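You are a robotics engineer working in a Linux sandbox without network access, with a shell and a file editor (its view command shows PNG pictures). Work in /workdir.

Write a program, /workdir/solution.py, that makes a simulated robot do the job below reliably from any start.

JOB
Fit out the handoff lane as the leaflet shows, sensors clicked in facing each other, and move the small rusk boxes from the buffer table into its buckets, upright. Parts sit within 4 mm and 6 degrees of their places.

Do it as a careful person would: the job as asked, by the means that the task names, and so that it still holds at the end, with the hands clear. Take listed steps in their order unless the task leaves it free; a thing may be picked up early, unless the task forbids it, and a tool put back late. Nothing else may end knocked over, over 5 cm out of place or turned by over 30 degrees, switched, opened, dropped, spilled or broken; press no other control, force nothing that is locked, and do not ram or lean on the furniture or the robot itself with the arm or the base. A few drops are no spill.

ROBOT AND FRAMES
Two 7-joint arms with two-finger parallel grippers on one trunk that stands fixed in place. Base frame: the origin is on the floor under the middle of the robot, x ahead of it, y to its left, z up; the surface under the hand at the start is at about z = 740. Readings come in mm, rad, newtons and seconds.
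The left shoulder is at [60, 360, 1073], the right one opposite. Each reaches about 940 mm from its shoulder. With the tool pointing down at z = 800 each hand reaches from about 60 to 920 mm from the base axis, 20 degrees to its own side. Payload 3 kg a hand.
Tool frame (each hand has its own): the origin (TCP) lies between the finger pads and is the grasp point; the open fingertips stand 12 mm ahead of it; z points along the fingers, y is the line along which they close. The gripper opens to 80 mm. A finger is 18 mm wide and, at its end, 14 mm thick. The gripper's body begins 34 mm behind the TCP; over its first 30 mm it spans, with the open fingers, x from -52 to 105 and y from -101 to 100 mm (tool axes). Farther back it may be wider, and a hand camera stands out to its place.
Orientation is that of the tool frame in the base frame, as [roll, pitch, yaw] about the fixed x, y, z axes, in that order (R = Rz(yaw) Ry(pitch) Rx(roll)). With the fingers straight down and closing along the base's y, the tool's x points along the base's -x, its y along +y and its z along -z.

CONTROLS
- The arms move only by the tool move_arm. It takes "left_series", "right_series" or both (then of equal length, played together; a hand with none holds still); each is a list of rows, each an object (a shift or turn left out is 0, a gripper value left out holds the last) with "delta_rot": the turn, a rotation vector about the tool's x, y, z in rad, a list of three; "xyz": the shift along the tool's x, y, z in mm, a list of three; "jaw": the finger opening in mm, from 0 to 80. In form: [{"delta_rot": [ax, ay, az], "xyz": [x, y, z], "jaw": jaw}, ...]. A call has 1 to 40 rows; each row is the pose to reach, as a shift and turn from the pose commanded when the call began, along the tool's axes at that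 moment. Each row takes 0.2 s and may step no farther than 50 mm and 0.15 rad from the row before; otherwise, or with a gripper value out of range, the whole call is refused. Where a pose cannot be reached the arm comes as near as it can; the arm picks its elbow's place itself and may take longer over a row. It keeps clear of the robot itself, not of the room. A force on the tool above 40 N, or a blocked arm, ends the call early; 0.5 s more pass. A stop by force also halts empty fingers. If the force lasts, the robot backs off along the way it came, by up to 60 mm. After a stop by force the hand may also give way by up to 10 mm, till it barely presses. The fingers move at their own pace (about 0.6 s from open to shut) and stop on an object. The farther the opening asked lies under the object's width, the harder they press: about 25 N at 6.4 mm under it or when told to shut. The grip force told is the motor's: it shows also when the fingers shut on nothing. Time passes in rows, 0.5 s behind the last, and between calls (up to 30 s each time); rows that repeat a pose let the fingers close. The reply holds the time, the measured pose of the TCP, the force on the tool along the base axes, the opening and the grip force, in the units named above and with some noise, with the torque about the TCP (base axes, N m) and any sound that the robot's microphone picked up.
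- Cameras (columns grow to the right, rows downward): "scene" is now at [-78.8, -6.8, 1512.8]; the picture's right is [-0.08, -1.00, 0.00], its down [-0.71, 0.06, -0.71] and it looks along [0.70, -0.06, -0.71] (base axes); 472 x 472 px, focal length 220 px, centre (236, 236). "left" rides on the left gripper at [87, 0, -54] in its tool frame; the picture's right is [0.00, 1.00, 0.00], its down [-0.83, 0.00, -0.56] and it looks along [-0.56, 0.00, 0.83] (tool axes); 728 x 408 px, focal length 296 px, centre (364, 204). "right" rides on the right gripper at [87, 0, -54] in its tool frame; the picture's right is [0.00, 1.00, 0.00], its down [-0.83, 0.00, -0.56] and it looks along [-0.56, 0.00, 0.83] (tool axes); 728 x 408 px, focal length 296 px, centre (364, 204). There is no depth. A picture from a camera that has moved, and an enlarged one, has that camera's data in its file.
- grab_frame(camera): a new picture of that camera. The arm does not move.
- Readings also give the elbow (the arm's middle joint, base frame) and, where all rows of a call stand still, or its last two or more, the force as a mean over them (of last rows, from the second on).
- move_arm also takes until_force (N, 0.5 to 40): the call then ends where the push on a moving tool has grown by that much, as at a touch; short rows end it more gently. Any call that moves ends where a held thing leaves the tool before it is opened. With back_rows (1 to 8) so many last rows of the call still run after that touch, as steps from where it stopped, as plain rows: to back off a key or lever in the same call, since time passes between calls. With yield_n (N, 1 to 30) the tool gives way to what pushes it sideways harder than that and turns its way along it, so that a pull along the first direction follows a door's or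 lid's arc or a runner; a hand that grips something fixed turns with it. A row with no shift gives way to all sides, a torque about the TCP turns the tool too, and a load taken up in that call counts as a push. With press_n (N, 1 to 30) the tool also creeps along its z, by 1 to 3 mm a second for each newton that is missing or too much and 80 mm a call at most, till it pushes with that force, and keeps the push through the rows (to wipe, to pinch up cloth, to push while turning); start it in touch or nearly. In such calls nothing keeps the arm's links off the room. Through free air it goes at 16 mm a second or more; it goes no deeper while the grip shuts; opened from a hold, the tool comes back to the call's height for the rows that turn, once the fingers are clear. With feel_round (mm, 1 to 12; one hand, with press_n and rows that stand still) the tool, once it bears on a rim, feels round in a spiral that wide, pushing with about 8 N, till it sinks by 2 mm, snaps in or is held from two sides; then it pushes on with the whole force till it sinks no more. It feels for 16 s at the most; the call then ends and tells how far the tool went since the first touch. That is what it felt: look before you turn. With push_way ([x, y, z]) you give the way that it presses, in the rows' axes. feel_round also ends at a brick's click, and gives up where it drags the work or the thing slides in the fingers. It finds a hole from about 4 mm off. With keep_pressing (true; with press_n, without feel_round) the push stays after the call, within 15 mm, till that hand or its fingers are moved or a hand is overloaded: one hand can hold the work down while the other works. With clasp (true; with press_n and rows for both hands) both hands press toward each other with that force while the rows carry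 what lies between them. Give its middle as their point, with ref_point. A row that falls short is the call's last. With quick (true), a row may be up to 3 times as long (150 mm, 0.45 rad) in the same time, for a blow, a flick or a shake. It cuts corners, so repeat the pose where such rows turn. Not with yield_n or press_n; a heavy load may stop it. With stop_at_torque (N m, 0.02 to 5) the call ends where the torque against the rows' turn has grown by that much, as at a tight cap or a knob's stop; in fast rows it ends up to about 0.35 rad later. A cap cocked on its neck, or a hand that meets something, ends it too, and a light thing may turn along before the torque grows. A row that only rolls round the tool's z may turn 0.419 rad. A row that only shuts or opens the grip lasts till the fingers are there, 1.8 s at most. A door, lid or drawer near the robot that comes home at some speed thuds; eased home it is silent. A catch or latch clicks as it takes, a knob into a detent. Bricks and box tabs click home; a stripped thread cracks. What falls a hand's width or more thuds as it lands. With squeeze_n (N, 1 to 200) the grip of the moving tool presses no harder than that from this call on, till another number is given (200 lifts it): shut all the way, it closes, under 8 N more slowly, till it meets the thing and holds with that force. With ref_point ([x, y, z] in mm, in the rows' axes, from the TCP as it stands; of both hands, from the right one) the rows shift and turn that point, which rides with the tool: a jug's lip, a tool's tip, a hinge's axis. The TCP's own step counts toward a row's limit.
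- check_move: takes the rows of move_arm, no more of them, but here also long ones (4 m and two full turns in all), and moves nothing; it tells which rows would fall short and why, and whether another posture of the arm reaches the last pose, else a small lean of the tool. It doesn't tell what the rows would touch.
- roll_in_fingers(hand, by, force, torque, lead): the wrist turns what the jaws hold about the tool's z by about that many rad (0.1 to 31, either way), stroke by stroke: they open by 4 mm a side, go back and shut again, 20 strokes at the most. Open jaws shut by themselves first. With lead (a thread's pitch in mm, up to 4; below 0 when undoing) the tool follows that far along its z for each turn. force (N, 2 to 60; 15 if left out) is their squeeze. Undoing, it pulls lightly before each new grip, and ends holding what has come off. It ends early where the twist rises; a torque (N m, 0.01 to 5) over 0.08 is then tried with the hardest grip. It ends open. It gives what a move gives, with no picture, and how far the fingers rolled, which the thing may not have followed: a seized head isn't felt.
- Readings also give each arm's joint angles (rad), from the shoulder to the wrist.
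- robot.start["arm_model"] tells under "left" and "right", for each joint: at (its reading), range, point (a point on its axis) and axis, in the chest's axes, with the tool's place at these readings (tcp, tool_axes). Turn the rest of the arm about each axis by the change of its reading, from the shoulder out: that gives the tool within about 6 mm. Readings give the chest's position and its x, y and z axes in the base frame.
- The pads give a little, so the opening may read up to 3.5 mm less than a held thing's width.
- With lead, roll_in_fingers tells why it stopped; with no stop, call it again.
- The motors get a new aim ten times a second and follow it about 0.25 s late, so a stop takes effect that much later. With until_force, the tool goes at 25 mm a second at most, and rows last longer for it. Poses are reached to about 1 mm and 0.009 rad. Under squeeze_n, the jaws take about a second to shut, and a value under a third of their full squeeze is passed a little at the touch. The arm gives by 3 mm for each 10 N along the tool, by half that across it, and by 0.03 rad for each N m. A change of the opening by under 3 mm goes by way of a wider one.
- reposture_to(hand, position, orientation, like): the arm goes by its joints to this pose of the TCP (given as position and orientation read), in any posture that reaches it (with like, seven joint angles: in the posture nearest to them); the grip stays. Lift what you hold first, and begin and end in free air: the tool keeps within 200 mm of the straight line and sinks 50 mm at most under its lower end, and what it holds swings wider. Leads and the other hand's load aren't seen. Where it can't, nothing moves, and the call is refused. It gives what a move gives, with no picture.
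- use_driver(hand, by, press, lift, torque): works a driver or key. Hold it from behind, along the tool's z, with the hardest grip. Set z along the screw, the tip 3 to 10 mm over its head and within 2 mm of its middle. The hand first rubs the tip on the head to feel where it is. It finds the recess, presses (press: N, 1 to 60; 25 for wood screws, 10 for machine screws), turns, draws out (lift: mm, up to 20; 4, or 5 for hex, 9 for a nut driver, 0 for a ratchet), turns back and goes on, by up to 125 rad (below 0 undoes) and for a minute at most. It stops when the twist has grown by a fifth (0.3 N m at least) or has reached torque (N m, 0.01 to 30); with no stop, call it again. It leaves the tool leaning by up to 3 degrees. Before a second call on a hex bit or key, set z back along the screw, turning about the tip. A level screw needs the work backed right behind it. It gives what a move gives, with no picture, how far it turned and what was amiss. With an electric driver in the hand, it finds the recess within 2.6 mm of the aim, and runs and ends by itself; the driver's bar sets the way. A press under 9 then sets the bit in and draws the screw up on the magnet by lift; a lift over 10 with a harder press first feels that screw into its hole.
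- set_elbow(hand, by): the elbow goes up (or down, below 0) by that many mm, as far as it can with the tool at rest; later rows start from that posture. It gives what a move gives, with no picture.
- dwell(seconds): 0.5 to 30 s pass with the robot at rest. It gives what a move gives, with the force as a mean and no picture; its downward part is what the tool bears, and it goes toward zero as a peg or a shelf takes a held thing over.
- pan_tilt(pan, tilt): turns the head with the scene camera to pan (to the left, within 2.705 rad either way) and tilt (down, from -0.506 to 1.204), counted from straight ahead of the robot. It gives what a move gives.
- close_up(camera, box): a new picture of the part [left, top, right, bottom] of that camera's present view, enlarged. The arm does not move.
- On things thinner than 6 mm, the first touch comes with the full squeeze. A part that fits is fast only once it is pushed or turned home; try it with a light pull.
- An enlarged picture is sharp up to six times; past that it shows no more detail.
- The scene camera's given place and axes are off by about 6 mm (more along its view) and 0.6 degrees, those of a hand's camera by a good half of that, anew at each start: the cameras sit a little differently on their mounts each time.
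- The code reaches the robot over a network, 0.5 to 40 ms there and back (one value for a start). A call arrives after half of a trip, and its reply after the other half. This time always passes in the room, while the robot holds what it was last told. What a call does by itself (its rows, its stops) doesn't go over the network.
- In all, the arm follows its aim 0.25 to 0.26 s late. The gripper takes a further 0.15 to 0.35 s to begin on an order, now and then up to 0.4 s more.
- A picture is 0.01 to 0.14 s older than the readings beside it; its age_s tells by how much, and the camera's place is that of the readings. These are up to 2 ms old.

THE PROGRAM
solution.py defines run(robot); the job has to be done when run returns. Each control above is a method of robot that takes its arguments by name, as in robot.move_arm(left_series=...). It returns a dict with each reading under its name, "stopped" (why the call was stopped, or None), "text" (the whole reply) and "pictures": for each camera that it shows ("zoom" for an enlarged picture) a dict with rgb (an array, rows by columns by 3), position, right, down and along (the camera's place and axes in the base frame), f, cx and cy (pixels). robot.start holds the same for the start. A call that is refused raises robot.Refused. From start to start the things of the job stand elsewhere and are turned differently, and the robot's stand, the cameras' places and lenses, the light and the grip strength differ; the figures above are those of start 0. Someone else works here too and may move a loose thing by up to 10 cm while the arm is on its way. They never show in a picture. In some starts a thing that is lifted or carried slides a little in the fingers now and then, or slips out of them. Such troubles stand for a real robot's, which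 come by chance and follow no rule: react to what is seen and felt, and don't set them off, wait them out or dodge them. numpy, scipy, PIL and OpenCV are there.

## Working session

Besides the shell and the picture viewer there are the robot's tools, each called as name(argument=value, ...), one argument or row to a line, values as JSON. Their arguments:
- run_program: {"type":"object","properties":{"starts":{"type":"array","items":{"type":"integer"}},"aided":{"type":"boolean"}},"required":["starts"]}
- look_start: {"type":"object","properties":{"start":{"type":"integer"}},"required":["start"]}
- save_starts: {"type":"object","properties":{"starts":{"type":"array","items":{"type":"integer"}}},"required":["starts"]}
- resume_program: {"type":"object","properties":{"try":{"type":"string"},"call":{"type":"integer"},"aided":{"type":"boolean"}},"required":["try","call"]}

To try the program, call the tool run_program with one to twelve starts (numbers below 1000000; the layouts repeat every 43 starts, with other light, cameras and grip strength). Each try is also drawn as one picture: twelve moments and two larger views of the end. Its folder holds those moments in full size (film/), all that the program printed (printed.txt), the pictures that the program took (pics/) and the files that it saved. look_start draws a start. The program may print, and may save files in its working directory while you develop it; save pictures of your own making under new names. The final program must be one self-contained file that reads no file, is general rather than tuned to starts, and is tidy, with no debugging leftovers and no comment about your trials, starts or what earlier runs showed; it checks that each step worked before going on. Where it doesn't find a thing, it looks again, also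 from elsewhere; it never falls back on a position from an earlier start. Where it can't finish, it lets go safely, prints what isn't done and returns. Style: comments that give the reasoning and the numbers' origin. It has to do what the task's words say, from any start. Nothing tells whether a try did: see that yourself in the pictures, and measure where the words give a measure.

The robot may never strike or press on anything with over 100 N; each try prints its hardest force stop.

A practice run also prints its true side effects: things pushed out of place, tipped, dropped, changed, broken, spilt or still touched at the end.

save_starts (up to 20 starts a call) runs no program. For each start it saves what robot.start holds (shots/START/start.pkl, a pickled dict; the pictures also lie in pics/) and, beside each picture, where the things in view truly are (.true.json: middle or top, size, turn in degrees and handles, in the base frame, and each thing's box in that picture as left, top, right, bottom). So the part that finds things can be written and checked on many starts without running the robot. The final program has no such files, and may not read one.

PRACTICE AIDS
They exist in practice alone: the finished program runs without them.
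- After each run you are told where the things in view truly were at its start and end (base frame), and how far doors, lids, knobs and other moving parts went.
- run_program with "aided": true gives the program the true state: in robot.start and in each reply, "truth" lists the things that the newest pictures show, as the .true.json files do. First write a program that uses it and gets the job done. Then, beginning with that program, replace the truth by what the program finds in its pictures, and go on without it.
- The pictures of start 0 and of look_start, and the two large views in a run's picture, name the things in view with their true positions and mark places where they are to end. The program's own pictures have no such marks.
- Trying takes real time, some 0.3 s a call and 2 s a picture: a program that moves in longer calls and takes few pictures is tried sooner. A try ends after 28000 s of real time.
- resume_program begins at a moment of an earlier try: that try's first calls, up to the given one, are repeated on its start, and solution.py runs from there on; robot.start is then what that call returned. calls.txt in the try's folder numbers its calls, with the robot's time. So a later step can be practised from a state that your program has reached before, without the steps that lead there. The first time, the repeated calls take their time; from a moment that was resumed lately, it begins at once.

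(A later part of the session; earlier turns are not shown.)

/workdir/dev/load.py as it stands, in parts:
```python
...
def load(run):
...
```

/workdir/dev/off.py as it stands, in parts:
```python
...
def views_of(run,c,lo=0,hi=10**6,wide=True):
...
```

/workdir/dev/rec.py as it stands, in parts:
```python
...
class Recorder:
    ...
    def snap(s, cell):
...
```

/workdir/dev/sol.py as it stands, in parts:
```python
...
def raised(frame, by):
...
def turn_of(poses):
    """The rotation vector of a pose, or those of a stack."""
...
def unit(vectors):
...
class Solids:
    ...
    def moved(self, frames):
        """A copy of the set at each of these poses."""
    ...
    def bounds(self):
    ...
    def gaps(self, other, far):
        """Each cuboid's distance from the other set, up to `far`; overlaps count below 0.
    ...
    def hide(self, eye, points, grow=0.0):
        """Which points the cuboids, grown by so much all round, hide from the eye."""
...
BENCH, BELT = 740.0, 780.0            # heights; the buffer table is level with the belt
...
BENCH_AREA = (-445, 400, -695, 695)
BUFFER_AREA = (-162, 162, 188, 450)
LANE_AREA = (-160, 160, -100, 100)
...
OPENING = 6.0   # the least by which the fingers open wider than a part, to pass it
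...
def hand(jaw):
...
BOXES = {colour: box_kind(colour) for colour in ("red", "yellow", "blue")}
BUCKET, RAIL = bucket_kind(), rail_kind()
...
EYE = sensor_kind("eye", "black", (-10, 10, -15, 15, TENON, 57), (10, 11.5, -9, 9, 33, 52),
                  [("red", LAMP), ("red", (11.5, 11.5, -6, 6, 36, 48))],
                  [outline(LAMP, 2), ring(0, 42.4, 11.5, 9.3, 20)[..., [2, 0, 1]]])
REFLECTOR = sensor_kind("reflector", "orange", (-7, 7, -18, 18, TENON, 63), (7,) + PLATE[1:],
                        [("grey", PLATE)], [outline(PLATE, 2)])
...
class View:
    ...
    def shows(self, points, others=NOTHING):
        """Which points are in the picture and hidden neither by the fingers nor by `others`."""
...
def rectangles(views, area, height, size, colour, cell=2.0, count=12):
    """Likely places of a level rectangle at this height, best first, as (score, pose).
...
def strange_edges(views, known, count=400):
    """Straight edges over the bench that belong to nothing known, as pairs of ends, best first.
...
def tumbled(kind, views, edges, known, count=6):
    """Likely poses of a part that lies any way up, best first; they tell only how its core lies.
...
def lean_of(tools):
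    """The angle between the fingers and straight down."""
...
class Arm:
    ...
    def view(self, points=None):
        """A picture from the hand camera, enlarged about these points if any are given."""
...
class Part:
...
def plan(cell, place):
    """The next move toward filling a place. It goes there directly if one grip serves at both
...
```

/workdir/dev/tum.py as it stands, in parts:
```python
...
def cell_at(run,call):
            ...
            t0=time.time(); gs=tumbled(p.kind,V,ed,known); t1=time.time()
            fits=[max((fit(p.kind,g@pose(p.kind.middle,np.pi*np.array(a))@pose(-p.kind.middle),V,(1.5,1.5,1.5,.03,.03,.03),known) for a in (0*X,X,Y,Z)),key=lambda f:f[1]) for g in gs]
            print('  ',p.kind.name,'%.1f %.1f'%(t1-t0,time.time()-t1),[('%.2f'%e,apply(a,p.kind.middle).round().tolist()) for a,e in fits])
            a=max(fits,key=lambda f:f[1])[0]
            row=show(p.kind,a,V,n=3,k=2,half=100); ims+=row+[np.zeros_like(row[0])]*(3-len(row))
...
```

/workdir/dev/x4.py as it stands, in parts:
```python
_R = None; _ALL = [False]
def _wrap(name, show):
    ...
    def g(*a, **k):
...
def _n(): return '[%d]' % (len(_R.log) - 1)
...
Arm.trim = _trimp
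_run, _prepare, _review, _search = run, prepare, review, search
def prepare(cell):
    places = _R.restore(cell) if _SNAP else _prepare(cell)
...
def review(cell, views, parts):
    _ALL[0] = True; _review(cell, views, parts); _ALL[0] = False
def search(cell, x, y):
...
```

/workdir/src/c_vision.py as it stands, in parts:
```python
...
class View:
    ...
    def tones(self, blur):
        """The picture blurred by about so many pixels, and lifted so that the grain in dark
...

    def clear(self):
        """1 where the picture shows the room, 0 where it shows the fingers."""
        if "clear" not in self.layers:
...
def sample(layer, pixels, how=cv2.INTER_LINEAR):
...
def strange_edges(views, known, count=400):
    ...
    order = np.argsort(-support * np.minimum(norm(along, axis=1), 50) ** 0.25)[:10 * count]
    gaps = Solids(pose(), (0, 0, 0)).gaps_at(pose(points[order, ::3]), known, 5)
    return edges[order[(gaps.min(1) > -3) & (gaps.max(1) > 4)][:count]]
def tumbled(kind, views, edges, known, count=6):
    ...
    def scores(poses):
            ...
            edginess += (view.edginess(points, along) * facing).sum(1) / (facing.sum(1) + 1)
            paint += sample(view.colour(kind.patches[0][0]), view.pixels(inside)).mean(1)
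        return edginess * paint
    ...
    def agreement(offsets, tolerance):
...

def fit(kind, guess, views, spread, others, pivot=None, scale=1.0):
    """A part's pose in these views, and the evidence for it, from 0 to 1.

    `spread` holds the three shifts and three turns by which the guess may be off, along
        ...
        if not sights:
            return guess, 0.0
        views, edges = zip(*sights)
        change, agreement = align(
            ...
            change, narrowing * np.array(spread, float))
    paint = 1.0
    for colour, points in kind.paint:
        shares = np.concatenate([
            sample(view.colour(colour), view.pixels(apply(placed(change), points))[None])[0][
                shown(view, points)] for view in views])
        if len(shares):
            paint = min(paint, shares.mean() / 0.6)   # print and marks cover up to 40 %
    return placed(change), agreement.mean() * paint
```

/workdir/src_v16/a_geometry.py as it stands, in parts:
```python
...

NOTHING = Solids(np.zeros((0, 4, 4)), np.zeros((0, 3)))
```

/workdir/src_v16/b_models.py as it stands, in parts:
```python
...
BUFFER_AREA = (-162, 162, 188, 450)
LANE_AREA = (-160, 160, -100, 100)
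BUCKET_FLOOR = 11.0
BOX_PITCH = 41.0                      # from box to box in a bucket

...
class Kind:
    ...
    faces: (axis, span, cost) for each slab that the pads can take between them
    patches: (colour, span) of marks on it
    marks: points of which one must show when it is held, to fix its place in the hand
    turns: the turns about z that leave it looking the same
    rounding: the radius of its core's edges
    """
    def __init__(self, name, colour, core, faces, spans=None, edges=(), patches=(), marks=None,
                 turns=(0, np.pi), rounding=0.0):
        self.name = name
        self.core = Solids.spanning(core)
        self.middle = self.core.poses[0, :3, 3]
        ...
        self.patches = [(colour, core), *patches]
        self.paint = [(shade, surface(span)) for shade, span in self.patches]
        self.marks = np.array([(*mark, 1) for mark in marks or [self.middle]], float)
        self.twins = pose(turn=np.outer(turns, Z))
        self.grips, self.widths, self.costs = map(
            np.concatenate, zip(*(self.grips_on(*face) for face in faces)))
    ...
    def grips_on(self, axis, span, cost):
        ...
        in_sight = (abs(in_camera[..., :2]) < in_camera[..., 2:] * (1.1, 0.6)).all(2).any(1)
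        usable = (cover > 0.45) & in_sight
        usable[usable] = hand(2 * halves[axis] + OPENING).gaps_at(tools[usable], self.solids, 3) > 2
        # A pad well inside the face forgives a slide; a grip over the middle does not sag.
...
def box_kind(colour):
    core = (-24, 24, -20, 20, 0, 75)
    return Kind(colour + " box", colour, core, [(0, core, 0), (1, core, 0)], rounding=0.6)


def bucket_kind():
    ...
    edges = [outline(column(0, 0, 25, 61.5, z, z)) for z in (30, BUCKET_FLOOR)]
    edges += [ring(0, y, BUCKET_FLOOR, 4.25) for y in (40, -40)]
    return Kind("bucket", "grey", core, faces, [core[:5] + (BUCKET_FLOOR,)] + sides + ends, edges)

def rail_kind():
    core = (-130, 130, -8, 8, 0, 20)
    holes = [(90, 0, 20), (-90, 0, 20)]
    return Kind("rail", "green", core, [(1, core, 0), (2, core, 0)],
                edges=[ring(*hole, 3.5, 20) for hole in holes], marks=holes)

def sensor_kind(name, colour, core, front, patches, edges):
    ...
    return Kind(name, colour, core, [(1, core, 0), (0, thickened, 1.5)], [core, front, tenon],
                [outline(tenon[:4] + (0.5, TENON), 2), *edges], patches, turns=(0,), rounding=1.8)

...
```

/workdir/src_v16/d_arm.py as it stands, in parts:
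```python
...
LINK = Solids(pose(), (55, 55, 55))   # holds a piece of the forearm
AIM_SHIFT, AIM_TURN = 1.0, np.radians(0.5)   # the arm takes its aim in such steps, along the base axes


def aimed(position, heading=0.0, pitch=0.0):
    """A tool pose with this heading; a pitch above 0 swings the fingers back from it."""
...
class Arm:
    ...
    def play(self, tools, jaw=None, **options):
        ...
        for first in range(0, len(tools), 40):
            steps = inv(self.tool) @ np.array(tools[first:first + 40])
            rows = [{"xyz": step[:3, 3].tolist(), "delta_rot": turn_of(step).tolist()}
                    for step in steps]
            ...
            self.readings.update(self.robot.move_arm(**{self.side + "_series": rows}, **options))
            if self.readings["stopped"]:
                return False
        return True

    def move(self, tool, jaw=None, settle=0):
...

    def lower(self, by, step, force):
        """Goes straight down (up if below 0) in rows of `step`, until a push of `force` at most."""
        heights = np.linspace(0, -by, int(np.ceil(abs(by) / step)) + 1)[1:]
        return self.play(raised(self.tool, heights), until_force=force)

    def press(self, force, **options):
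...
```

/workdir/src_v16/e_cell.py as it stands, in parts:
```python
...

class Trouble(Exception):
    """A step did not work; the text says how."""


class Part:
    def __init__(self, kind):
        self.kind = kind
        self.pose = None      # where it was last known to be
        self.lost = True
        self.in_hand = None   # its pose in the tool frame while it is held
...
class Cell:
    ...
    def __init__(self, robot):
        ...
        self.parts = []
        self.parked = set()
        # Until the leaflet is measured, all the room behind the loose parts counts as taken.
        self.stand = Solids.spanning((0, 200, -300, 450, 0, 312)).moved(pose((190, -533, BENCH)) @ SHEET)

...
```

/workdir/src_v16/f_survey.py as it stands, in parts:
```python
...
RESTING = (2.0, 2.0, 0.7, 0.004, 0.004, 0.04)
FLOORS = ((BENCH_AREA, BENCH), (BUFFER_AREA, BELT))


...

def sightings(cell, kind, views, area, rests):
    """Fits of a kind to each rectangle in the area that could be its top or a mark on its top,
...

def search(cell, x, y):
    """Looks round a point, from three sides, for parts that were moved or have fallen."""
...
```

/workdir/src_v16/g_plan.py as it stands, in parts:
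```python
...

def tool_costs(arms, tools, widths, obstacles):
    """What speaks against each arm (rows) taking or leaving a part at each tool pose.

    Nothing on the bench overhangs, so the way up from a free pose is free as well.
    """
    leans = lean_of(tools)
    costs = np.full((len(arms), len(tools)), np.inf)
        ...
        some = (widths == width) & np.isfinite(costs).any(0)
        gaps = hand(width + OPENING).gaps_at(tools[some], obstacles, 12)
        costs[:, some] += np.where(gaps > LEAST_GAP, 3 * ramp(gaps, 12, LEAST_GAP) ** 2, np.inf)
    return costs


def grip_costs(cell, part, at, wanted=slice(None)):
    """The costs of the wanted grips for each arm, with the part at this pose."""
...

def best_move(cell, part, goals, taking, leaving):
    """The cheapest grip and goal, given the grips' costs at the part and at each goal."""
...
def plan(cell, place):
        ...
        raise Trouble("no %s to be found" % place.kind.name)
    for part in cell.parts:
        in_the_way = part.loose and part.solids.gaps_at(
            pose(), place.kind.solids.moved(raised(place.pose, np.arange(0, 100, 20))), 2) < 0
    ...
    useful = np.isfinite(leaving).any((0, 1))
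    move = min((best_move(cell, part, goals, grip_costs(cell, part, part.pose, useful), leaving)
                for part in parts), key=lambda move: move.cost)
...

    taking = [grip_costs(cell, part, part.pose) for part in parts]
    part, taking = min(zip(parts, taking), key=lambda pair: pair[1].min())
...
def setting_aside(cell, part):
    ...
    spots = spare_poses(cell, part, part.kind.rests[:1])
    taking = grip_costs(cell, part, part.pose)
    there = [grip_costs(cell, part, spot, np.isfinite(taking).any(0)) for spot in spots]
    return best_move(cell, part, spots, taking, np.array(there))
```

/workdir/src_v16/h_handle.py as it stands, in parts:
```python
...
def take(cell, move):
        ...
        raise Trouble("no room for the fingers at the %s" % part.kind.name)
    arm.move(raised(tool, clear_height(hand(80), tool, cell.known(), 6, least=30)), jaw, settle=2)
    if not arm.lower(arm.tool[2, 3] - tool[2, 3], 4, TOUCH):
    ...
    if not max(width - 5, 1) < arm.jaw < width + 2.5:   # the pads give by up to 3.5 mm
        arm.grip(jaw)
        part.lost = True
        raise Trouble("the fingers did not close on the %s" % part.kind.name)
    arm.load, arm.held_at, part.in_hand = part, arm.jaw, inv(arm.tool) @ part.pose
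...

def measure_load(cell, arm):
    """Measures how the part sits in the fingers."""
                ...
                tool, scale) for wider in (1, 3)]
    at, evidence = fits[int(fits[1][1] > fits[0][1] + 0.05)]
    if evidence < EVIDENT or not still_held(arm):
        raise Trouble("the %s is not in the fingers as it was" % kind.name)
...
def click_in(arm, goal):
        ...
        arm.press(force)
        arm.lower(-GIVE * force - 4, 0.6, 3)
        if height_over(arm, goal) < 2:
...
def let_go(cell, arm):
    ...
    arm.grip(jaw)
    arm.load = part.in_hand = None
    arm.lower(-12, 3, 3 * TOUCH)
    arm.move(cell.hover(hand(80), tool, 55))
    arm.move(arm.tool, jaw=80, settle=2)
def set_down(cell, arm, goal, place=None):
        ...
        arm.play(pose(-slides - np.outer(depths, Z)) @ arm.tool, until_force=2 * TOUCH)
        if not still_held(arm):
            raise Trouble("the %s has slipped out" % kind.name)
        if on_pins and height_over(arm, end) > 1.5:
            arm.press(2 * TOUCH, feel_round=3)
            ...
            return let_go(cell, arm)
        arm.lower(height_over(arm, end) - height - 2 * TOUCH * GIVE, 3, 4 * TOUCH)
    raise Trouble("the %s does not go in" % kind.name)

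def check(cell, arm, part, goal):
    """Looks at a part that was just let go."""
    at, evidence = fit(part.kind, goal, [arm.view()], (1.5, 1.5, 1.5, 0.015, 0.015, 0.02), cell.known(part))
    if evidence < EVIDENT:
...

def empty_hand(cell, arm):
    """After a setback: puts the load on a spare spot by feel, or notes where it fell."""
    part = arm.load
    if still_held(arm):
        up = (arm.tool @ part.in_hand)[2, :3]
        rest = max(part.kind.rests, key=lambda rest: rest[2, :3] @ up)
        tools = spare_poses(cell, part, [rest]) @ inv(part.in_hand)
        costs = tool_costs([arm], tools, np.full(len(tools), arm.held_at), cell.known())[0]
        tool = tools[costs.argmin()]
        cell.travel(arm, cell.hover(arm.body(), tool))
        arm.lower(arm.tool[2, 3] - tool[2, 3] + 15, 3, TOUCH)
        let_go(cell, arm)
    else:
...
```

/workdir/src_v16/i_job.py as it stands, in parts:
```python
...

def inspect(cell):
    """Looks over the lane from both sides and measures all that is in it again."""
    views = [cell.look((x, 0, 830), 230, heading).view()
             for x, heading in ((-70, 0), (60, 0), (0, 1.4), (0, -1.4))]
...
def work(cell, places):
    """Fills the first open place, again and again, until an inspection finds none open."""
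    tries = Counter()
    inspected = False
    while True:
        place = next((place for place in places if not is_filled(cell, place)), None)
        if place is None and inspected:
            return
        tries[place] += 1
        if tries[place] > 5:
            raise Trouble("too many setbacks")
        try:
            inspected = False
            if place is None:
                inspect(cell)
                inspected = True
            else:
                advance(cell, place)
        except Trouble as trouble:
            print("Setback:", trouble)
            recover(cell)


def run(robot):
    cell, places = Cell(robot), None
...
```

```bash
cd /workdir && python - <<'E'
def sub(p,*pairs):
    s=open(p).read()
    for a,b in zip(pairs[::2],pairs[1::2]):
        assert s.count(a)==1,(p,a,s.count(a))
        s=s.replace(a,b)
    open(p,'w').write(s)

sub('src/b_models.py',
'''LANE_AREA = (-160, 160, -100, 100)
''','''LANE_AREA = (-160, 160, -100, 100)
HOLDER_AREA, HOLDER_FLOOR = (145, 185, -460, -360), 745.0   # a sensor may stand in one of its slots
''',
'''    patches: (colour, span) of marks on it
    marks: points of which one must show when it is held, to fix its place in the hand
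    turns: the turns about z that leave it looking the same
''','''    patches: (colour, span, ...) of what is painted or printed on it
    marks: points of which one must show when it is held, to fix its place in the hand
    alike: the axes about which half a turn leaves it looking the same
''',
'''                 turns=(0, np.pi), rounding=0.0):
        self.name = name
''','''                 alike=(Z,), rounding=0.0):
        self.name, self.colour = name, colour
''',
'''        self.paint = [(shade, surface(span)) for shade, span in self.patches]
''','''        self.paint = [(shade, np.vstack([surface(span, 6) for span in spans]))
                      for shade, *spans in self.patches]
''',
'''        self.twins = pose(turn=np.outer(turns, Z))
''','''        # Half turns about its middle: those that change nothing, and those that only its
        # details tell apart.
        self.twins, self.flips = (pose(self.middle, np.pi * np.array([0 * X, *axes])) @ pose(-self.middle)
                                  for axes in (alike, (X, Y, Z)[:4 // (len(alike) + 1) - 1]))
''',
'''        usable = (cover > 0.45) & in_sight
''','''        # Nearer to the part than some 25 mm the camera shows nothing sharp.
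        usable = (cover > 0.45) & in_sight & (POINT.gaps_at(tools @ CAMERA, self.solids, 30) > 27)
''',
'''    core = (-24, 24, -20, 20, 0, 75)
    return Kind(colour + " box", colour, core, [(0, core, 0), (1, core, 0)], rounding=0.6)
''','''    """Bold print tells which way is up: the name on the lid (the bottom is blank), the name
    high on the front and back, and the barcode low on the sides."""
    core = (-24, 24, -20, 20, 0, 75)
    patches = [("print", (-8, 8, -14, 14, 75, 75)),
               ("print", *((x, x, -14, 14, 53, 60) for x in core[:2])),
               ("print", *((-20, 20, y, y, 11, 21) for y in core[2:4]))]
    return Kind(colour + " box", colour, core, [(0, core, 0), (1, core, 0)], patches=patches, rounding=0.6)
''',
'''    edges += [ring(0, y, BUCKET_FLOOR, 4.25) for y in (40, -40)]
''','''    edges += [ring(0, y, z, 4.25) for y in (40, -40) for z in (0, BUCKET_FLOOR)]
''',
'''    holes = [(90, 0, 20), (-90, 0, 20)]
''','''    holes = [(x, 0, z) for x in (90, -90) for z in (0, 20)]   # they go right through
''',
'''                edges=[ring(*hole, 3.5, 20) for hole in holes], marks=holes)''',
'''                edges=[ring(*hole, 3.5, 20) for hole in holes], marks=holes, alike=(X, Y, Z))''',
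'''patches, turns=(0,), rounding=1.8)''','''patches, alike=(), rounding=1.8)''')
sub('src/a_geometry.py','''NOTHING = Solids(np.zeros((0, 4, 4)), np.zeros((0, 3)))
''','''NOTHING = Solids(np.zeros((0, 4, 4)), np.zeros((0, 3)))
POINT = Solids(pose(), (0, 0, 0))
''')
sub('src/c_vision.py',
'''    gaps = Solids(pose(), (0, 0, 0)).gaps_at(''','''    gaps = POINT.gaps_at(''',
'''kind.patches[0][0]''','''kind.colour''',
'''    def clear(self):
''','''    def paint(self, colour, points):
        """How far a patch through these points has this colour, or "print", and its area in the
        picture, less the blurred border."""
        pixels = self.pixels(points).astype(np.float32)
        if len(pixels) < 9:
            return 0.0, 0.0
        narrow, wide = sorted(cv2.minAreaRect(pixels)[1])
        if colour == "print":   # bold print makes the tones vary by 0.25 to 0.7, plain card by 0.03
            share = 3 * norm(np.log(sample(self.tones(0.6), pixels[None])[0]).std(0))
        else:
            share = sample(self.colour(colour), pixels[None]).mean()
        return share, wide * max(narrow - 2, 0)

    def clear(self):
''',
'''def fit(kind, guess, views, spread, others, pivot=None, scale=1.0):
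    """A part's pose in these views, and the evidence for it, from 0 to 1.
''','''# evidence: how well the pose is borne out, from 0 to 1. weight: how much it explains, which
# tells the better one of two readings of the same thing.
Fit = namedtuple("Fit", "pose evidence weight")
PAINTED = 0.6   # the share of its colour that a patch shows at least; the rest is print and marks


def fit(kind, guess, views, spread, others, pivot=None, scale=1.0):
    """Fits a part to these views.
''',
'''            return guess, 0.0
''','''            return Fit(guess, 0.0, 0.0)
''',
'''    paint = 1.0
    for colour, points in kind.paint:
        shares = np.concatenate([
            sample(view.colour(colour), view.pixels(apply(placed(change), points))[None])[0][
                shown(view, points)] for view in views])
        if len(shares):
            paint = min(paint, shares.mean() / 0.6)   # print and marks cover up to 40 %
    return placed(change), agreement.mean() * paint
''','''    paints = []
    for colour, points in kind.paint:
        seen = [view.paint(colour, apply(placed(change), points[shown(view, points)])) for view in views]
        shares, areas = zip(*seen, (PAINTED, 30))   # a patch that hardly shows has no say
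        paints.append(np.average(shares, weights=areas) / PAINTED)
    # Chance alone bears an edge out to about 0.3.
    return Fit(placed(change), agreement.mean() * min(1, *paints), np.sum(agreement - 0.3) * np.prod(paints))
''')
E
python dev/build.py dev/rec.py dev/x4.py; python - <<'E'
import re
p='/workdir/dev/tum.py'; s=open(p).read()
s=s.replace("fits=[max((fit(p.kind,g@pose(p.kind.middle,np.pi*np.array(a))@pose(-p.kind.middle),V,(1.5,1.5,1.5,.03,.03,.03),known) for a in (0*X,X,Y,Z)),key=lambda f:f[1]) for g in gs]","F=[[fit(p.kind,g@f,V,(1.5,1.5,1.5,.03,.03,.03),known) for f in p.kind.flips] for g in gs]; fits=[max(f,key=lambda f:f[2]) for f in F]; print('   flips',[('%.2f %.0f'%f[1:]) for f in F[0]])")
s=s.replace("[('%.2f'%e,apply(a,p.kind.middle).round().tolist()) for a,e in fits]","[('%.2f %.0f'%(e,w),apply(a,p.kind.middle).round().tolist()) for a,e,w in fits]").replace("a=max(fits,key=lambda f:f[1])[0]","a=max(fits,key=lambda f:f[2])[0]; print('    up',a[:3,2])")
open(p,'w').write(s)
E
python dev/tum.py
```

```text
016_start1 175 3 400 1.2
   flips ['0.80 303']
   rail 2.6 1.8 [('0.80 303', [7.0, -109.0, 792.0]), ('0.53 102', [-28.0, -108.0, 805.0]), ('0.43 70', [38.0, -111.0, 788.0]), ('0.42 49', [-85.0, -105.0, 824.0])]
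    up [-0.34 -0.01 -0.94]
016_start8 232 3 400 1.2
   flips ['0.04 7', '0.06 12', '0.63 136', '0.45 69']
   eye 3.4 5.0 [('0.63 136', [-205.0, 136.0, 750.0]), ('0.64 135', [-205.0, 136.0, 750.0]), ('0.61 130', [-205.0, 136.0, 751.0]), ('0.59 108', [-205.0, 136.0, 750.0]), ('0.57 133', [-205.0, 136.0, 755.0]), ('0.68 172', [-205.0, 136.0, 751.0])]
    up [ 0.97 -0.24  0.05]
016_start8 92 3 400 1.7
   flips ['0.62 358', '0.56 162']
   bucket 5.5 2.0 [('0.62 358', [134.0, -246.0, 756.0]), ('0.46 193', [133.0, -246.0, 760.0]), ('0.34 33', [131.0, -244.0, 788.0])]
    up [-0.01 -0.    1.  ]
016_start0 442 3 400 1.2
   flips ['0.50 98', '0.70 435']
   blue box 6.4 3.0 [('0.70 435', [47.0, 228.0, 800.0]), ('0.42 112', [48.0, 217.0, 798.0]), ('0.40 27', [53.0, 216.0, 805.0]), ('0.61 349', [46.0, 227.0, 802.0]), ('0.62 302', [46.0, 228.0, 800.0]), ('0.41 77', [39.0, 222.0, 830.0])]
    up [ 0.02 -1.    0.  ]
016_start0 133 3 400 0.9
   flips ['0.56 310', '0.59 177']
   bucket 4.8 1.9 [('0.56 310', [-17.0, -265.0, 756.0]), ('0.51 244', [-20.0, -262.0, 769.0]), ('0.53 280', [-18.0, -265.0, 759.0])]
    up [-0.13  0.04  0.99]
016_start0 167 3 400 0.6
   flips ['0.84 260']
   rail 2.4 1.1 [('0.84 260', [-46.0, -296.0, 750.0]), ('0.40 37', [-90.0, -297.0, 749.0]), ('0.28 -9', [-18.0, -428.0, 766.0]), ('0.36 27', [-12.0, -292.0, 752.0])]
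    up [-0.    0.01  1.  ]
016_start4 80 4 400 1.0
   flips ['0.11 0', '0.08 3', '0.09 7', '0.38 18']
   eye 3.5 5.2 [('0.38 18', [58.0, -59.0, 801.0]), ('0.08 1', [59.0, -49.0, 794.0]), ('0.36 13', [58.0, -56.0, 802.0]), ('0.11 1', [71.0, -62.0, 792.0]), ('0.10 1', [70.0, -63.0, 793.0]), ('0.04 -1', [64.0, -51.0, 791.0])]
    up [ 0.38  0.16 -0.91]
```

View /tmp/m1.png

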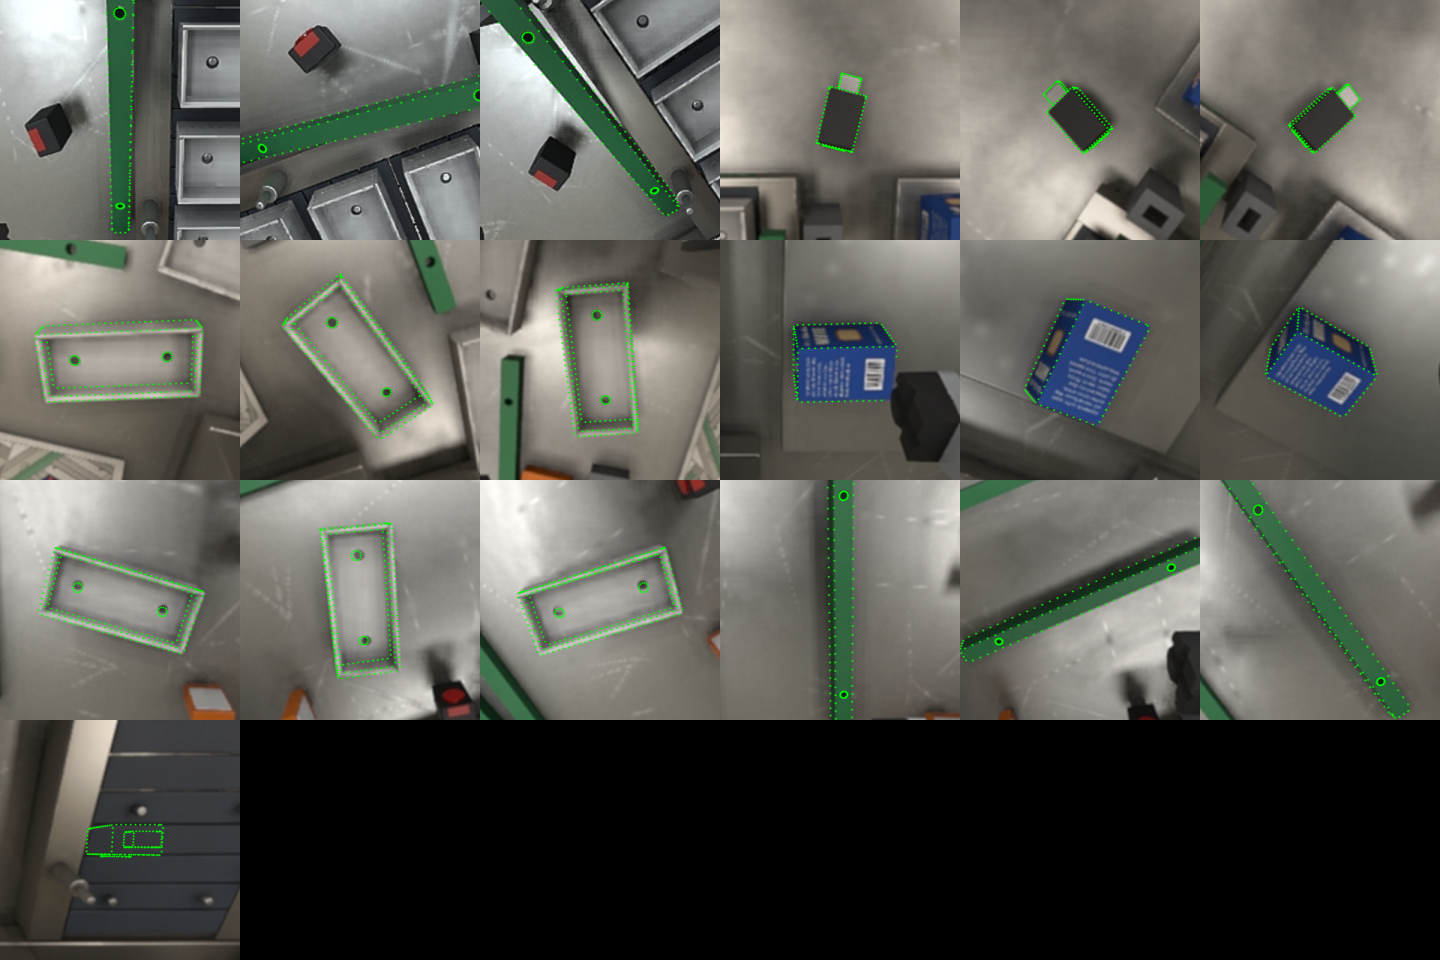

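```bash
cd /workdir && cat > dev/ed.py <<'E'
def sub(p,*pairs):
    s=open(p).read()
    for a,b in zip(pairs[::2],pairs[1::2]):
        assert s.count(a)==1,(p,a,s.count(a))
        s=s.replace(a,b)
    open(p,'w').write(s)
def between(p,start,end,new):
    s=open(p).read(); i=s.index(start); j=s.index(end,i) if end else len(s)
    open(p,'w').write(s[:i]+new+s[j:])
E
python - <<'E'
import sys; sys.path.insert(0,'dev')
from ed import *
sub('src/f_survey.py','''FLOORS = ((BENCH_AREA, BENCH), (BUFFER_AREA, BELT))
''','''TUMBLED = (1.5, 1.5, 1.5, 0.03, 0.03, 0.03)
FLOORS = ((BENCH_AREA, BENCH), (BUFFER_AREA, BELT), (HOLDER_AREA, HOLDER_FLOOR))
SEARCH_SPOTS = list(itertools.product((-230, 50), (-480, -220, 40, 320)))   # they cover the bench
''')
between('src/f_survey.py','def sightings(',None,'''def upright_fits(cell, kind, views, area):
    """Fits of a kind to each rectangle in the area that could be its top or a mark on its top."""
    fits = []
    for (bounds, floor), (colour, span, *_) in itertools.product(FLOORS, kind.patches):
        span = np.reshape(span, (3, 2))
        size, top = np.ptp(span[:2], axis=1), np.r_[span[:2].mean(1), span[2, 1]]
        common = np.c_[np.maximum(area[::2], bounds[::2]), np.minimum(area[1::2], bounds[1::2])]
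        if colour == "print" or min(size) < 5 or np.any(np.diff(common) < 1):
            continue
        for _, at in rectangles(views, common.ravel(), floor + top[2], size, colour, count=8):
            for turn in (0, np.pi) if len(kind.twins) == 1 else (0,):
                guess = at @ pose(turn=Z * turn) @ pose(-top)
                if is_free(cell, kind, guess):
                    fits.append(fit(kind, guess, views, RESTING, cell.known()))
    return fits


def fits_any_way(cell, kind, guesses, views, *but):
    """Fits to these guesses at how a part's core lies, with each end of it as the top."""
    return [fit(kind, guess @ flip, views, TUMBLED, cell.known(*but)) for guess in guesses for flip in kind.flips]


def adopt(cell, kind, fits):
    """Takes the best of these fits for lost parts of that kind, and returns those parts."""
    found = []
    for at, evidence, _ in sorted(fits, key=lambda found: -found.weight):
        wanted = [part for part in cell.parts if part.lost and part.kind is kind]
        if wanted and evidence > EVIDENT and is_free(cell, kind, at):
            found.append(min(wanted, key=lambda part: norm(part.middle - at[:3, 3])))
            found[-1].pose, found[-1].lost = at, False
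    return found


def lost_kinds(cell):
    return list(dict.fromkeys(part.kind for part in cell.parts if part.lost))


def examine(cell, part):
    """Looks at a part closely, from two sides a quarter turn apart: from afar a sensor's front
    and back look alike, and a tilt is unsure."""
    corners = part.solids.corners().reshape(-1, 3)
    views = [cell.look(part.middle, 220, heading, 0.5).view(corners) for heading in (-0.8, 0.8)]
    best = max(fits_any_way(cell, part.kind, [part.pose], views, part), key=lambda found: found.weight)
    part.pose, part.lost = best.pose, best.evidence < EVIDENT


def review(cell, views, parts):
    """Measures anew those of these parts that the views show well. One that is no longer there
    counts as lost, and one that has left its place as loose."""
    for part in parts:
        if part.lost:
            continue
        others, points = cell.known(part), apply(part.pose, part.kind.paint[0][1])
        showing = [view for view in views if view.shows(points, others)[
            ~part.solids.hide(view.eye, points, -0.4)].mean() > (0.35 if part.place else 0.5)]
        if showing:
            at, evidence, _ = fit(part.kind, part.pose, showing, RESTING, others)
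            if evidence < EVIDENT:
                part.lost, part.place = True, None
            elif not (part.place and part.place.holds(at)):
                part.pose, part.place = at, None


def map_parts(cell):
    """Finds the lane's parts on the bench beside it and the boxes on the buffer table."""
    for kinds, area, spots in (
            ((BUCKET, RAIL, EYE, REFLECTOR), (-330, 260, -660, 30),
             ((80, -230, 0), (100, -480, 0), (-180, -470, 0), (-200, -150, 0))),
            (BOXES.values(), BUFFER_AREA, ((-80, 320, 0), (80, 320, 0), (0, 320, -1.5)))):
        views = [cell.look((x, y, 800), 270, heading).view() for x, y, heading in spots]
        for part in [part for kind in kinds for part in adopt(cell, kind, upright_fits(cell, kind, views, area))]:
            if part.kind in (EYE, REFLECTOR):
                examine(cell, part)


def search_round(cell, x, y, twist):
    """Looks round a point, from five sides, for parts that were moved or have fallen.

    What has fallen may hide other parts or may have knocked them over, so the search comes
    both before and after the check of those.
    """
    def pick_out():
        for kind in lost_kinds(cell):
            fits = [fit(kind, part.pose, views, 2 * np.array(RESTING), cell.known())
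                    for part in cell.parts if part.lost and part.kind is kind]
            fits += upright_fits(cell, kind, views, area)
            guesses = tumbled(kind, views, strange_edges(views, cell.known()), cell.known())
            yield from adopt(cell, kind, fits + fits_any_way(cell, kind, guesses, views))

    area = (x - 200, x + 200, y - 200, y + 200)
    views = [cell.look((x, y, 800), 270, heading + twist, slope).view()
             for heading, slope in ((0, 0), (-0.5, 0.5), (-1.6, 0.4), (0.5, 0.5), (1.6, 0.4))]
    found = list(pick_out())
    others = [part for part in cell.parts if not part.lost and part not in found and within(part.middle, area)]
    review(cell, views, others)
    if any(part.lost for part in others):
        found += pick_out()
    for part in found:
        examine(cell, part)


def search(cell):
    """Looks for lost parts, first where they were last and then ever farther away."""
    cell.searches += 1
    twist = 0.4 * np.sin(2 * cell.searches)   # a repeated search looks from other sides
    visited = []
    while any(part.lost for part in cell.parts):
        last = [part.middle[:2] for part in cell.parts if part.lost]
        spots = [spot for spot in last + sorted(SEARCH_SPOTS, key=lambda spot: norm(spot - last[0]))
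                 if all(norm(np.subtract(spot, other)) > 70 for other in visited)]
        if not spots:
            return
        visited.append(spots[0])
        search_round(cell, *spots[0], twist)
''')
sub('src/e_cell.py','''class Trouble(Exception):
    """A step did not work; the text says how."""


''','',
'''        self.pose = None      # where it was last known to be
''','''        # Where it was last known to be; at first, the middle of where such parts are laid out.
        self.pose = pose((0, 320 if kind in BOXES.values() else -320, BENCH))
''',
'''        self.parked = set()
''','''        self.parked = set()
        self.searches = 0
''')
sub('src/d_arm.py','''def aimed(position''','''class Trouble(Exception):
    """A step did not work; the text says how."""


def aimed(position''',
'''            steps = inv(self.tool) @ np.array(tools[first:first + 40])
''','''            start = self.tool
            steps = inv(start) @ np.array(tools[first:first + 40])
''',
'''            if self.readings["stopped"]:
                return False
        return True
''','''            if self.load and self.jaw < SHUT:
                # The fingers take a while to shut, so it fell some way back along the path.
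                part, back = self.load, (start - self.tool)[:3, 3]
                part.pose = pose(unit(back) * min(norm(back) / 2, 100)) @ self.tool @ part.in_hand
                self.load, part.in_hand, part.lost = None, None, True
                raise Trouble("the %s has slipped out" % part.kind.name)
            if self.readings["stopped"]:
                return False
        return True
''',
'''    def lower(self, by, step, force):
        """Goes straight down (up if below 0) in rows of `step`, until a push of `force` at most."""
        heights = np.linspace(0, -by, int(np.ceil(abs(by) / step)) + 1)[1:]
        return self.play(raised(self.tool, heights), until_force=force)
''','''    def shift(self, by, step, force):
        """Goes straight by this vector in rows of `step`, until a push of `force` at most."""
        shares = np.linspace(0, 1, int(norm(by) / step) + 2)[1:]
        return self.play(pose(np.outer(shares, by)) @ self.tool, until_force=force)
''',
'''AIM_SHIFT, AIM_TURN''' + ''' = 1.0''','''SHUT = 1.5   # empty fingers read 0.3 at most, the thinnest wall 3
AIM_SHIFT, AIM_TURN = 1.0''')
sub('src/g_plan.py',
'''    Nothing on the bench overhangs, so the way up from a free pose is free as well.
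    """
''','''    Little on the bench overhangs, so the way straight up from a free pose is free as well.
    """
''',
'''        gaps = hand(width + OPENING).gaps_at(tools[some], obstacles, 12)
''','''        gaps = hand(width + OPENING).gaps_at(tools[some], obstacles, 12)
        slanted = (abs(tools[some, 2, 1]) > 0.05) & (gaps > LEAST_GAP)
        for back in (15, 30, 45):
            ways = pose(back * way_out(tools[some][slanted])) @ tools[some][slanted]
            gaps[slanted] = np.minimum(gaps[slanted], hand(width + OPENING).gaps_at(ways, obstacles, 12))
''',
'''def tool_costs(''','''def way_out(tools):
    """The steepest way up along the pads, by which the fingers come to a part and leave it."""
    across = tools[..., :3, 1]
    return unit(Z - across * across[..., 2:])


def tool_costs(''',
'''def best_move(''','''def taking_costs(cell, part, wanted=slice(None)):
    """The costs of taking a part where it lies; one that lies under another has to wait."""
    costs = grip_costs(cell, part, part.pose, wanted)
    lifted = part.kind.solids.moved(raised(part.pose, np.array([12, 25, 50])))
    if any(other.loose and other is not part and lifted.gaps(other.solids, 1).min() < -4 for other in cell.parts):
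        return costs + np.inf
    return costs


def best_move(''',
'''grip_costs(cell, part, part.pose, useful)''','''taking_costs(cell, part, useful)''',
'''    taking = [grip_costs(cell, part, part.pose) for part in parts]''','''    taking = [taking_costs(cell, part) for part in parts]''',
'''    taking = grip_costs(cell, part, part.pose)
''','''    taking = taking_costs(cell, part)
''',
'''    for part in cell.parts:
        in_the_way''','''    # One that has fallen onto the lane comes first, before more is built round it.
    parts = [part for part in parts if within(part.middle, LANE_AREA)] or parts
    for part in cell.parts:
        in_the_way''')
between('src/h_handle.py','    arm.move(raised(tool, clear_height(hand(80)','def measure_load','''    way = way_out(tool)
    arm.move(pose(way / way[2] * clear_height(hand(80), tool, cell.known(), 6, least=30)) @ tool, jaw, settle=2)
    part.lost = True
    if not arm.shift((tool - arm.tool)[:3, 3], 4, TOUCH):
        raise Trouble("the fingers met something on the way to the %s" % part.kind.name)
    arm.grip(0)
    if not max(width - 5, SHUT) < arm.jaw < width + 2.5:   # the pads give by up to 3.5 mm
        arm.grip(jaw)
        raise Trouble("the fingers did not close on the %s" % part.kind.name)
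    arm.load, arm.held_at = part, arm.jaw
    part.in_hand, part.lost = inv(arm.tool) @ part.pose, False
    if not arm.shift(20 * Z, 5, 3 * TOUCH):
        raise Trouble("the %s does not come up" % part.kind.name)


''')
sub('src/h_handle.py',
'''    at, evidence = fits[int(fits[1][1] > fits[0][1] + 0.05)]
    if evidence < EVIDENT or not still_held(arm):''','''    at, evidence, _ = fits[int(fits[1].evidence > fits[0].evidence + 0.05)]
    if evidence < EVIDENT:''',
'''        arm.lower(-GIVE * force - 4, 0.6, 3)''','''        arm.shift((GIVE * force + 4) * Z, 0.6, 3)''',
'''    arm.grip(jaw)
    arm.load = part.in_hand = None
    arm.lower(-12, 3, 3 * TOUCH)''','''    arm.load = part.in_hand = None
    arm.grip(jaw)
    arm.shift(12 * Z, 3, 3 * TOUCH)''',
'''        if not still_held(arm):
            raise Trouble("the %s has slipped out" % kind.name)
''','',
'''        arm.lower(height_over(arm, end) - height - 2 * TOUCH * GIVE, 3, 4 * TOUCH)
    raise''','''        arm.shift((height - height_over(arm, end) + 2 * TOUCH * GIVE) * Z, 3, 4 * TOUCH)
    for other in cell.parts:   # what stands next to the place has to be measured again
        if other.place and other.kind in BOXES.values() and kind.solids.gaps_at(goal, other.solids) < 5:
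            other.lost, other.place = True, None
    raise''',
'''    at, evidence = fit(part.kind, goal''','''    at, evidence, _ = fit(part.kind, goal''')
between('src/h_handle.py','def empty_hand',None,'''def empty_hand(cell, arm):
    """After a setback: puts the load on a spare spot by feel."""
    part = arm.load
    up = (arm.tool @ part.in_hand)[2, :3]
    rest = max(part.kind.rests, key=lambda rest: rest[2, :3] @ up)
    tools = spare_poses(cell, part, [rest]) @ inv(part.in_hand)
    tool = tools[tool_costs([arm], tools, np.full(len(tools), arm.held_at), cell.known())[0].argmin()]
    cell.travel(arm, cell.hover(arm.body(), tool))
    arm.shift((tool[2, 3] - arm.tool[2, 3] - 15) * Z, 3, TOUCH)
    let_go(cell, arm)
    part.lost = True
''')
between('src/i_job.py','    for part in cell.parts:\n        if part.lost and part.pose','\n\ndef inspect','    search(cell)\n')
between('src/i_job.py','    tries = Counter()','\n\ndef run','''    tries = Counter()
    upset, inspected = True, False
    while True:
        try:
            if upset:
                tries["recovery"] += 1
                recover(cell)
            place = next((place for place in places if not is_filled(cell, place)), None)
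            if place is None and inspected:
                return
            tries[place] += 1
            if place is None:
                inspect(cell)
            else:
                advance(cell, place)
            upset, inspected = any(part.lost for part in cell.parts) and place is None, place is None
        except Trouble as trouble:
            print("Setback:", trouble)
            upset, inspected = True, False
        if tries["recovery"] > 25 or max(count for what, count in tries.items() if what != "recovery") > 10:
            raise Trouble("too many setbacks")
''')
between('dev/rec.py','def search(cell, x, y)','def run(robot)','''def search_round(cell, x, y, twist):
    lost = [p for p in cell.parts if p.lost]; _R.snap(cell)
    print(_n(), '?? search', round(x), round(y), [p.kind.name for p in lost]); _search(cell, x, y, twist); _R.snap(cell)
    for p in cell.parts:
        if p in lost or p.lost: print('   ', _n(), '??', p.kind.name, 'LOST' if p.lost else 'at %s up %s' % (p.middle.round(), p.pose[:3, 2]))
def _ex(r, cell, p): print('    ', _n(), 'examined', p.kind.name, 'LOST' if p.lost else '', p.middle.round(), p.pose[:3, 2])
_wrap('examine', _ex)
''')
sub('dev/rec.py','review, search\n','review, search_round\n',"    _ALL[0] = True; _review(cell, views, parts); _ALL[0] = False","    was = [p for p in parts if not p.lost]; _review(cell, views, parts)\n    for p in was:\n        if p.lost: print('    ', _n(), 'review lost', p.kind.name, p.middle.round())")
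open('dev/chaos.py','w').write('''
_steer, _play2 = Cell.steer, Arm.play
_RNG = np.random.default_rng(); _CH = {'on': False}
_P = dict(bucket=0.35, rail=0.5, eye=0.6, reflector=0.6)
def _steerc(s, arm, goal, jaw=None):
    if arm.load and not getattr(arm.load, 'dropped', 0) and norm((goal - arm.tool)[:2, 3]) > 60 and _RNG.random() < _P.get(arm.load.kind.name, 0.25):
        arm.load.dropped = 1; _CH['on'] = True
    _steer(s, arm, goal, jaw); _CH['on'] = False
def _playc(s, tools, jaw=None, **o):
    if not (_CH['on'] and s.load and norm((tools[-1] - s.tool)[:2, 3]) > 50): return _play2(s, tools, jaw, **o)
    _CH['on'] = False
    k = _RNG.integers(max(1, len(tools) - 3)); start = s.tool
    steps = inv(start) @ np.array(tools[:min(40, k + 5)])
    rows = [{"xyz": q[:3, 3].tolist(), "delta_rot": turn_of(q).tolist()} for q in steps]
    rows[min(k, len(rows) - 1)]['jaw'] = min(80, s.held_at + 14)
    print(_n(), 'CHAOS drop', s.load.kind.name, tools[k][:3, 3].round())
    s.readings.update(s.robot.move_arm(**{s.side + "_series": rows}))
    s.readings.update(s.robot.move_arm(**{s.side + "_series": [{'jaw': 0}]}))
    return _play2(s, [s.tool], jaw, **o)
Cell.steer, Arm.play = _steerc, _playc
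''')
E
python dev/build.py dev/rec.py dev/chaos.py dev/x4.py && python dev/off.py 0 011_start0 012_start8 012_start4 && cat dev/x4.py
```

```text
Traceback (most recent call last):
  File "<stdin>", line 280, in <module>
  File "/workdir/dev/ed.py", line 8, in between
    s=open(p).read(); i=s.index(start); j=s.index(end,i) if end else len(s)
                        ~~~~~~~^^^^^^^
ValueError: substring not found
Traceback (most recent call last):
  File "/workdir/dev/build.py", line 12, in <module>
    for t in args: txt+='\n\n'+open(t).read()
                               ~~~~^^^
FileNotFoundError: [Errno 2] No such file or directory: 'dev/chaos.py'
```

```bash
cd /workdir && sed -n 15,32p src/i_job.py; grep -n "tries" src/i_job.py; grep -n "search" dev/rec.py; tail -15 src/h_handle.py
```

```text
def advance(cell, place):
    """Makes one move toward filling a place."""
    move = plan(cell, place)
    take(cell, move)
    set_down(cell, move.arm, move.goal, place if place.holds(move.goal) else None)
    check(cell, move.arm, move.part, move.goal)


def recover(cell):
    """Empties the hands after a setback and looks for the parts that went astray."""
    for arm in cell.arms:
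        if arm.load:
            empty_hand(cell, arm)
    search(cell)


def inspect(cell):
    """Looks over the lane from both sides and measures all that is in it again."""
52:    tries = Counter()
57:                tries["recovery"] += 1
62:            tries[place] += 1
71:        if tries["recovery"] > 25 or max(count for what, count in tries.items() if what != "recovery") > 10:
        raise Trouble("the %s is not where it was let go" % part.kind.name)
    part.pose = at


def empty_hand(cell, arm):
    """After a setback: puts the load on a spare spot by feel."""
    part = arm.load
    up = (arm.tool @ part.in_hand)[2, :3]
    rest = max(part.kind.rests, key=lambda rest: rest[2, :3] @ up)
    tools = spare_poses(cell, part, [rest]) @ inv(part.in_hand)
    tool = tools[tool_costs([arm], tools, np.full(len(tools), arm.held_at), cell.known())[0].argmin()]
    cell.travel(arm, cell.hover(arm.body(), tool))
    arm.shift((tool[2, 3] - arm.tool[2, 3] - 15) * Z, 3, TOUCH)
    let_go(cell, arm)
    part.lost = True
```

```bash
cd /workdir && cat dev/x4.py | tail -22; python - <<'E'
import sys; sys.path.insert(0,'dev')
from ed import *
between('dev/x4.py','def search(cell, x, y)','def run(robot)','''def search_round(cell, x, y, twist):
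    lost = [p for p in cell.parts if p.lost]; _R.snap(cell)
    print(_n(), '?? search', round(x), round(y), [p.kind.name for p in lost]); _search(cell, x, y, twist); _R.snap(cell)
    for p in cell.parts:
        if p in lost or p.lost: print('   ', _n(), '??', p.kind.name, 'LOST' if p.lost else 'at %s up %s' % (p.middle.round(), p.pose[:3, 2]))
def _ex(r, cell, p): print('    ', _n(), 'examined', p.kind.name, 'LOST' if p.lost else '', p.middle.round(), p.pose[:3, 2])
_wrap('examine', _ex)
''')
sub('dev/x4.py','review, search\n','review, search_round\n',"    _ALL[0] = True; _review(cell, views, parts); _ALL[0] = False","    was = [p for p in parts if not p.lost]; _review(cell, views, parts)\n    for p in was:\n        if p.lost: print('    ', _n(), 'review lost', p.kind.name, p.middle.round())")
open('dev/chaos.py','w').write('''
_steer, _play2 = Cell.steer, Arm.play
_RNG = np.random.default_rng(); _CH = {'on': False}
_P = dict(bucket=0.35, rail=0.5, eye=0.6, reflector=0.6)
def _steerc(s, arm, goal, jaw=None):
    _CH['on'] = False
    if arm.load and not getattr(arm.load, 'dropped', 0) and norm((goal - arm.tool)[:2, 3]) > 60 and _RNG.random() < _P.get(arm.load.kind.name, 0.25):
        arm.load.dropped = 1; _CH['on'] = True
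    _steer(s, arm, goal, jaw); _CH['on'] = False
def _playc(s, tools, jaw=None, **o):
    if not (_CH['on'] and s.load and norm((tools[-1] - s.tool)[:2, 3]) > 50): return _play2(s, tools, jaw, **o)
    _CH['on'] = False
    k = _RNG.integers(max(1, len(tools) - 3)); start = s.tool
    steps = inv(start) @ np.array(tools[:min(40, k + 4)])
    rows = [{"xyz": q[:3, 3].tolist(), "delta_rot": turn_of(q).tolist()} for q in steps]
    rows[min(k, len(rows) - 1)]['jaw'] = min(80, s.held_at + 14)
    print(_n(), 'CHAOS drop', s.load.kind.name, tools[k][:3, 3].round())
    s.readings.update(s.robot.move_arm(**{s.side + "_series": rows}))
    s.readings.update(s.robot.move_arm(**{s.side + "_series": [{'jaw': 0}]}))
    return _play2(s, [s.tool], jaw, **o)
Cell.steer, Arm.play = _steerc, _playc
''')
E
python dev/build.py dev/rec.py dev/x4.py dev/chaos.py && python dev/off.py 0 011_start0 012_start8 012_start4
```

```text
    print('    ', _n(), 'trim', len(_R.log) - n, apply(s.tool, point) - apply(tool, point), turn_of(s.tool @ inv(tool)) * 1e3)
Arm.trim = _trimp
_run, _prepare, _review, _search = run, prepare, review, search
def prepare(cell):
    places = _R.restore(cell) if _SNAP else _prepare(cell)
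    _R.snap(cell); print(_n(), 'prepared; lane', cell.left.lane[:2, 3], 'lost', [p.kind.name for p in cell.parts if p.lost]); _R.cell = cell
    return places
def review(cell, views, parts):
    _ALL[0] = True; _review(cell, views, parts); _ALL[0] = False
def search(cell, x, y):
    lost = [p for p in cell.parts if p.lost]; _R.snap(cell)
    print(_n(), '?? search', round(x), round(y), [p.kind.name for p in lost]); _search(cell, x, y)
    for p in cell.parts:
        if p in lost or p.lost: print('   ', _n(), '??', p.kind.name, 'LOST' if p.lost else (p.middle, np.degrees(turn_of(p.pose))))
def run(robot):
    global _R
    robot = _R = Recorder(robot)
    try:
        _run(robot)
    except Exception:
        _tb.print_exc()
    robot.dump()
011_start0 [665.   1.]
012_start8 [665.   0.]
  !! reflector no reflector to be found
012_start4 [715.   0.]
```

```bash
cd /workdir && cat > dev/t3.py <<'E'
from tum import *
import itertools, sol
class A:
    def __init__(s,V): s.V=itertools.cycle(V)
    def view(s,*a): return next(s.V)
for run,call,lo,hi in [('016_start1',175,176,188),('016_start8',232,233,244),('016_start0',442,443,448)]:
    c=cell_at(run,call); V=views_of(run,c,lo,hi); a=A(V); c.look=lambda *x,**k:a; t0=time.time()
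    lost=[p for p in c.parts if p.lost]; search_round(c,*lost[0].middle[:2],0)
    print(run,[(p.kind.name,p.lost,p.middle,p.pose[:3,2]) for p in c.parts if p in lost or p.lost],time.time()-t0)
    place=next(p for p in c.places if not is_filled(c,p))
    for k in range(4):
        m=plan(c,place); print('   ',place.name,m.cost,m.arm.side,m.part.middle,m.goal[:3,3],m.goal[:3,2],np.degrees(lean_of(np.array([m.part.pose,m.goal])@m.part.kind.grips[m.grip])))
        m.part.pose=m.goal
        if place.holds(m.goal): break
for st in (0,1,4,8):
    run='016_start%d'%st; c=cell_at(run,90); old=list(c.parts); V=views_of(run,c,48,55); V+=views_of(run,c,56,80)[-3:] if st==4 else views_of(run,c,60,66)
    a=A(V); c.look=lambda *x,**k:a; c.parts=[Part(p.kind) for p in old]; sol.examine=lambda *a:None; t0=time.time()
    map_parts(c); print(run,[p.kind.name for p in c.parts if p.lost],time.time()-t0)
E
python dev/t3.py
```

```text
016_start1 [('rail', np.False_, array([   6.87, -109.19,  792.91]), array([-0.34, -0.01, -0.94]))] 14.86750316619873
    right rail 3.032894416297898 left [   6.87 -109.19  792.91] [ -0. -87. 834.] [ 0.  0. -1.] [ 2.9 22.5]
016_start8 [('eye', np.False_, array([-204.97,  136.16,  751.13]), array([ 0.97, -0.23, -0.  ]))] 23.92443346977234
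    eye 10.534814601772881 right [-204.97  136.16  751.13] [-265.25   94.75  751.5 ] [-0.71 -0.71  0.  ] [1.14 0.  ]
    eye 6.84465509906242 left [-290.    70.   751.5] [-290.   70.  740.] [0. 0. 1.] [45. 45.]
    eye 1.2195197006723952 right [-290.   70.  775.] [-117.  122.  807.] [0. 0. 1.] [15. 15.]
016_start0 [('blue box', np.False_, array([ 47.48, 228.23, 798.43]), array([ 0.03, -1.  , -0.01]))] 17.733418464660645
    left box of row 4 7.09709466807936 left [ 47.48 228.23 798.43] [-117.    41.5  791. ] [0. 0. 1.] [37.84 52.5 ]
016_start0 [] 22.410682916641235
016_start1 [] 21.963669538497925
016_start4 [] 21.21760845184326
016_start8 ['reflector', 'yellow box'] 21.383469581604004
```

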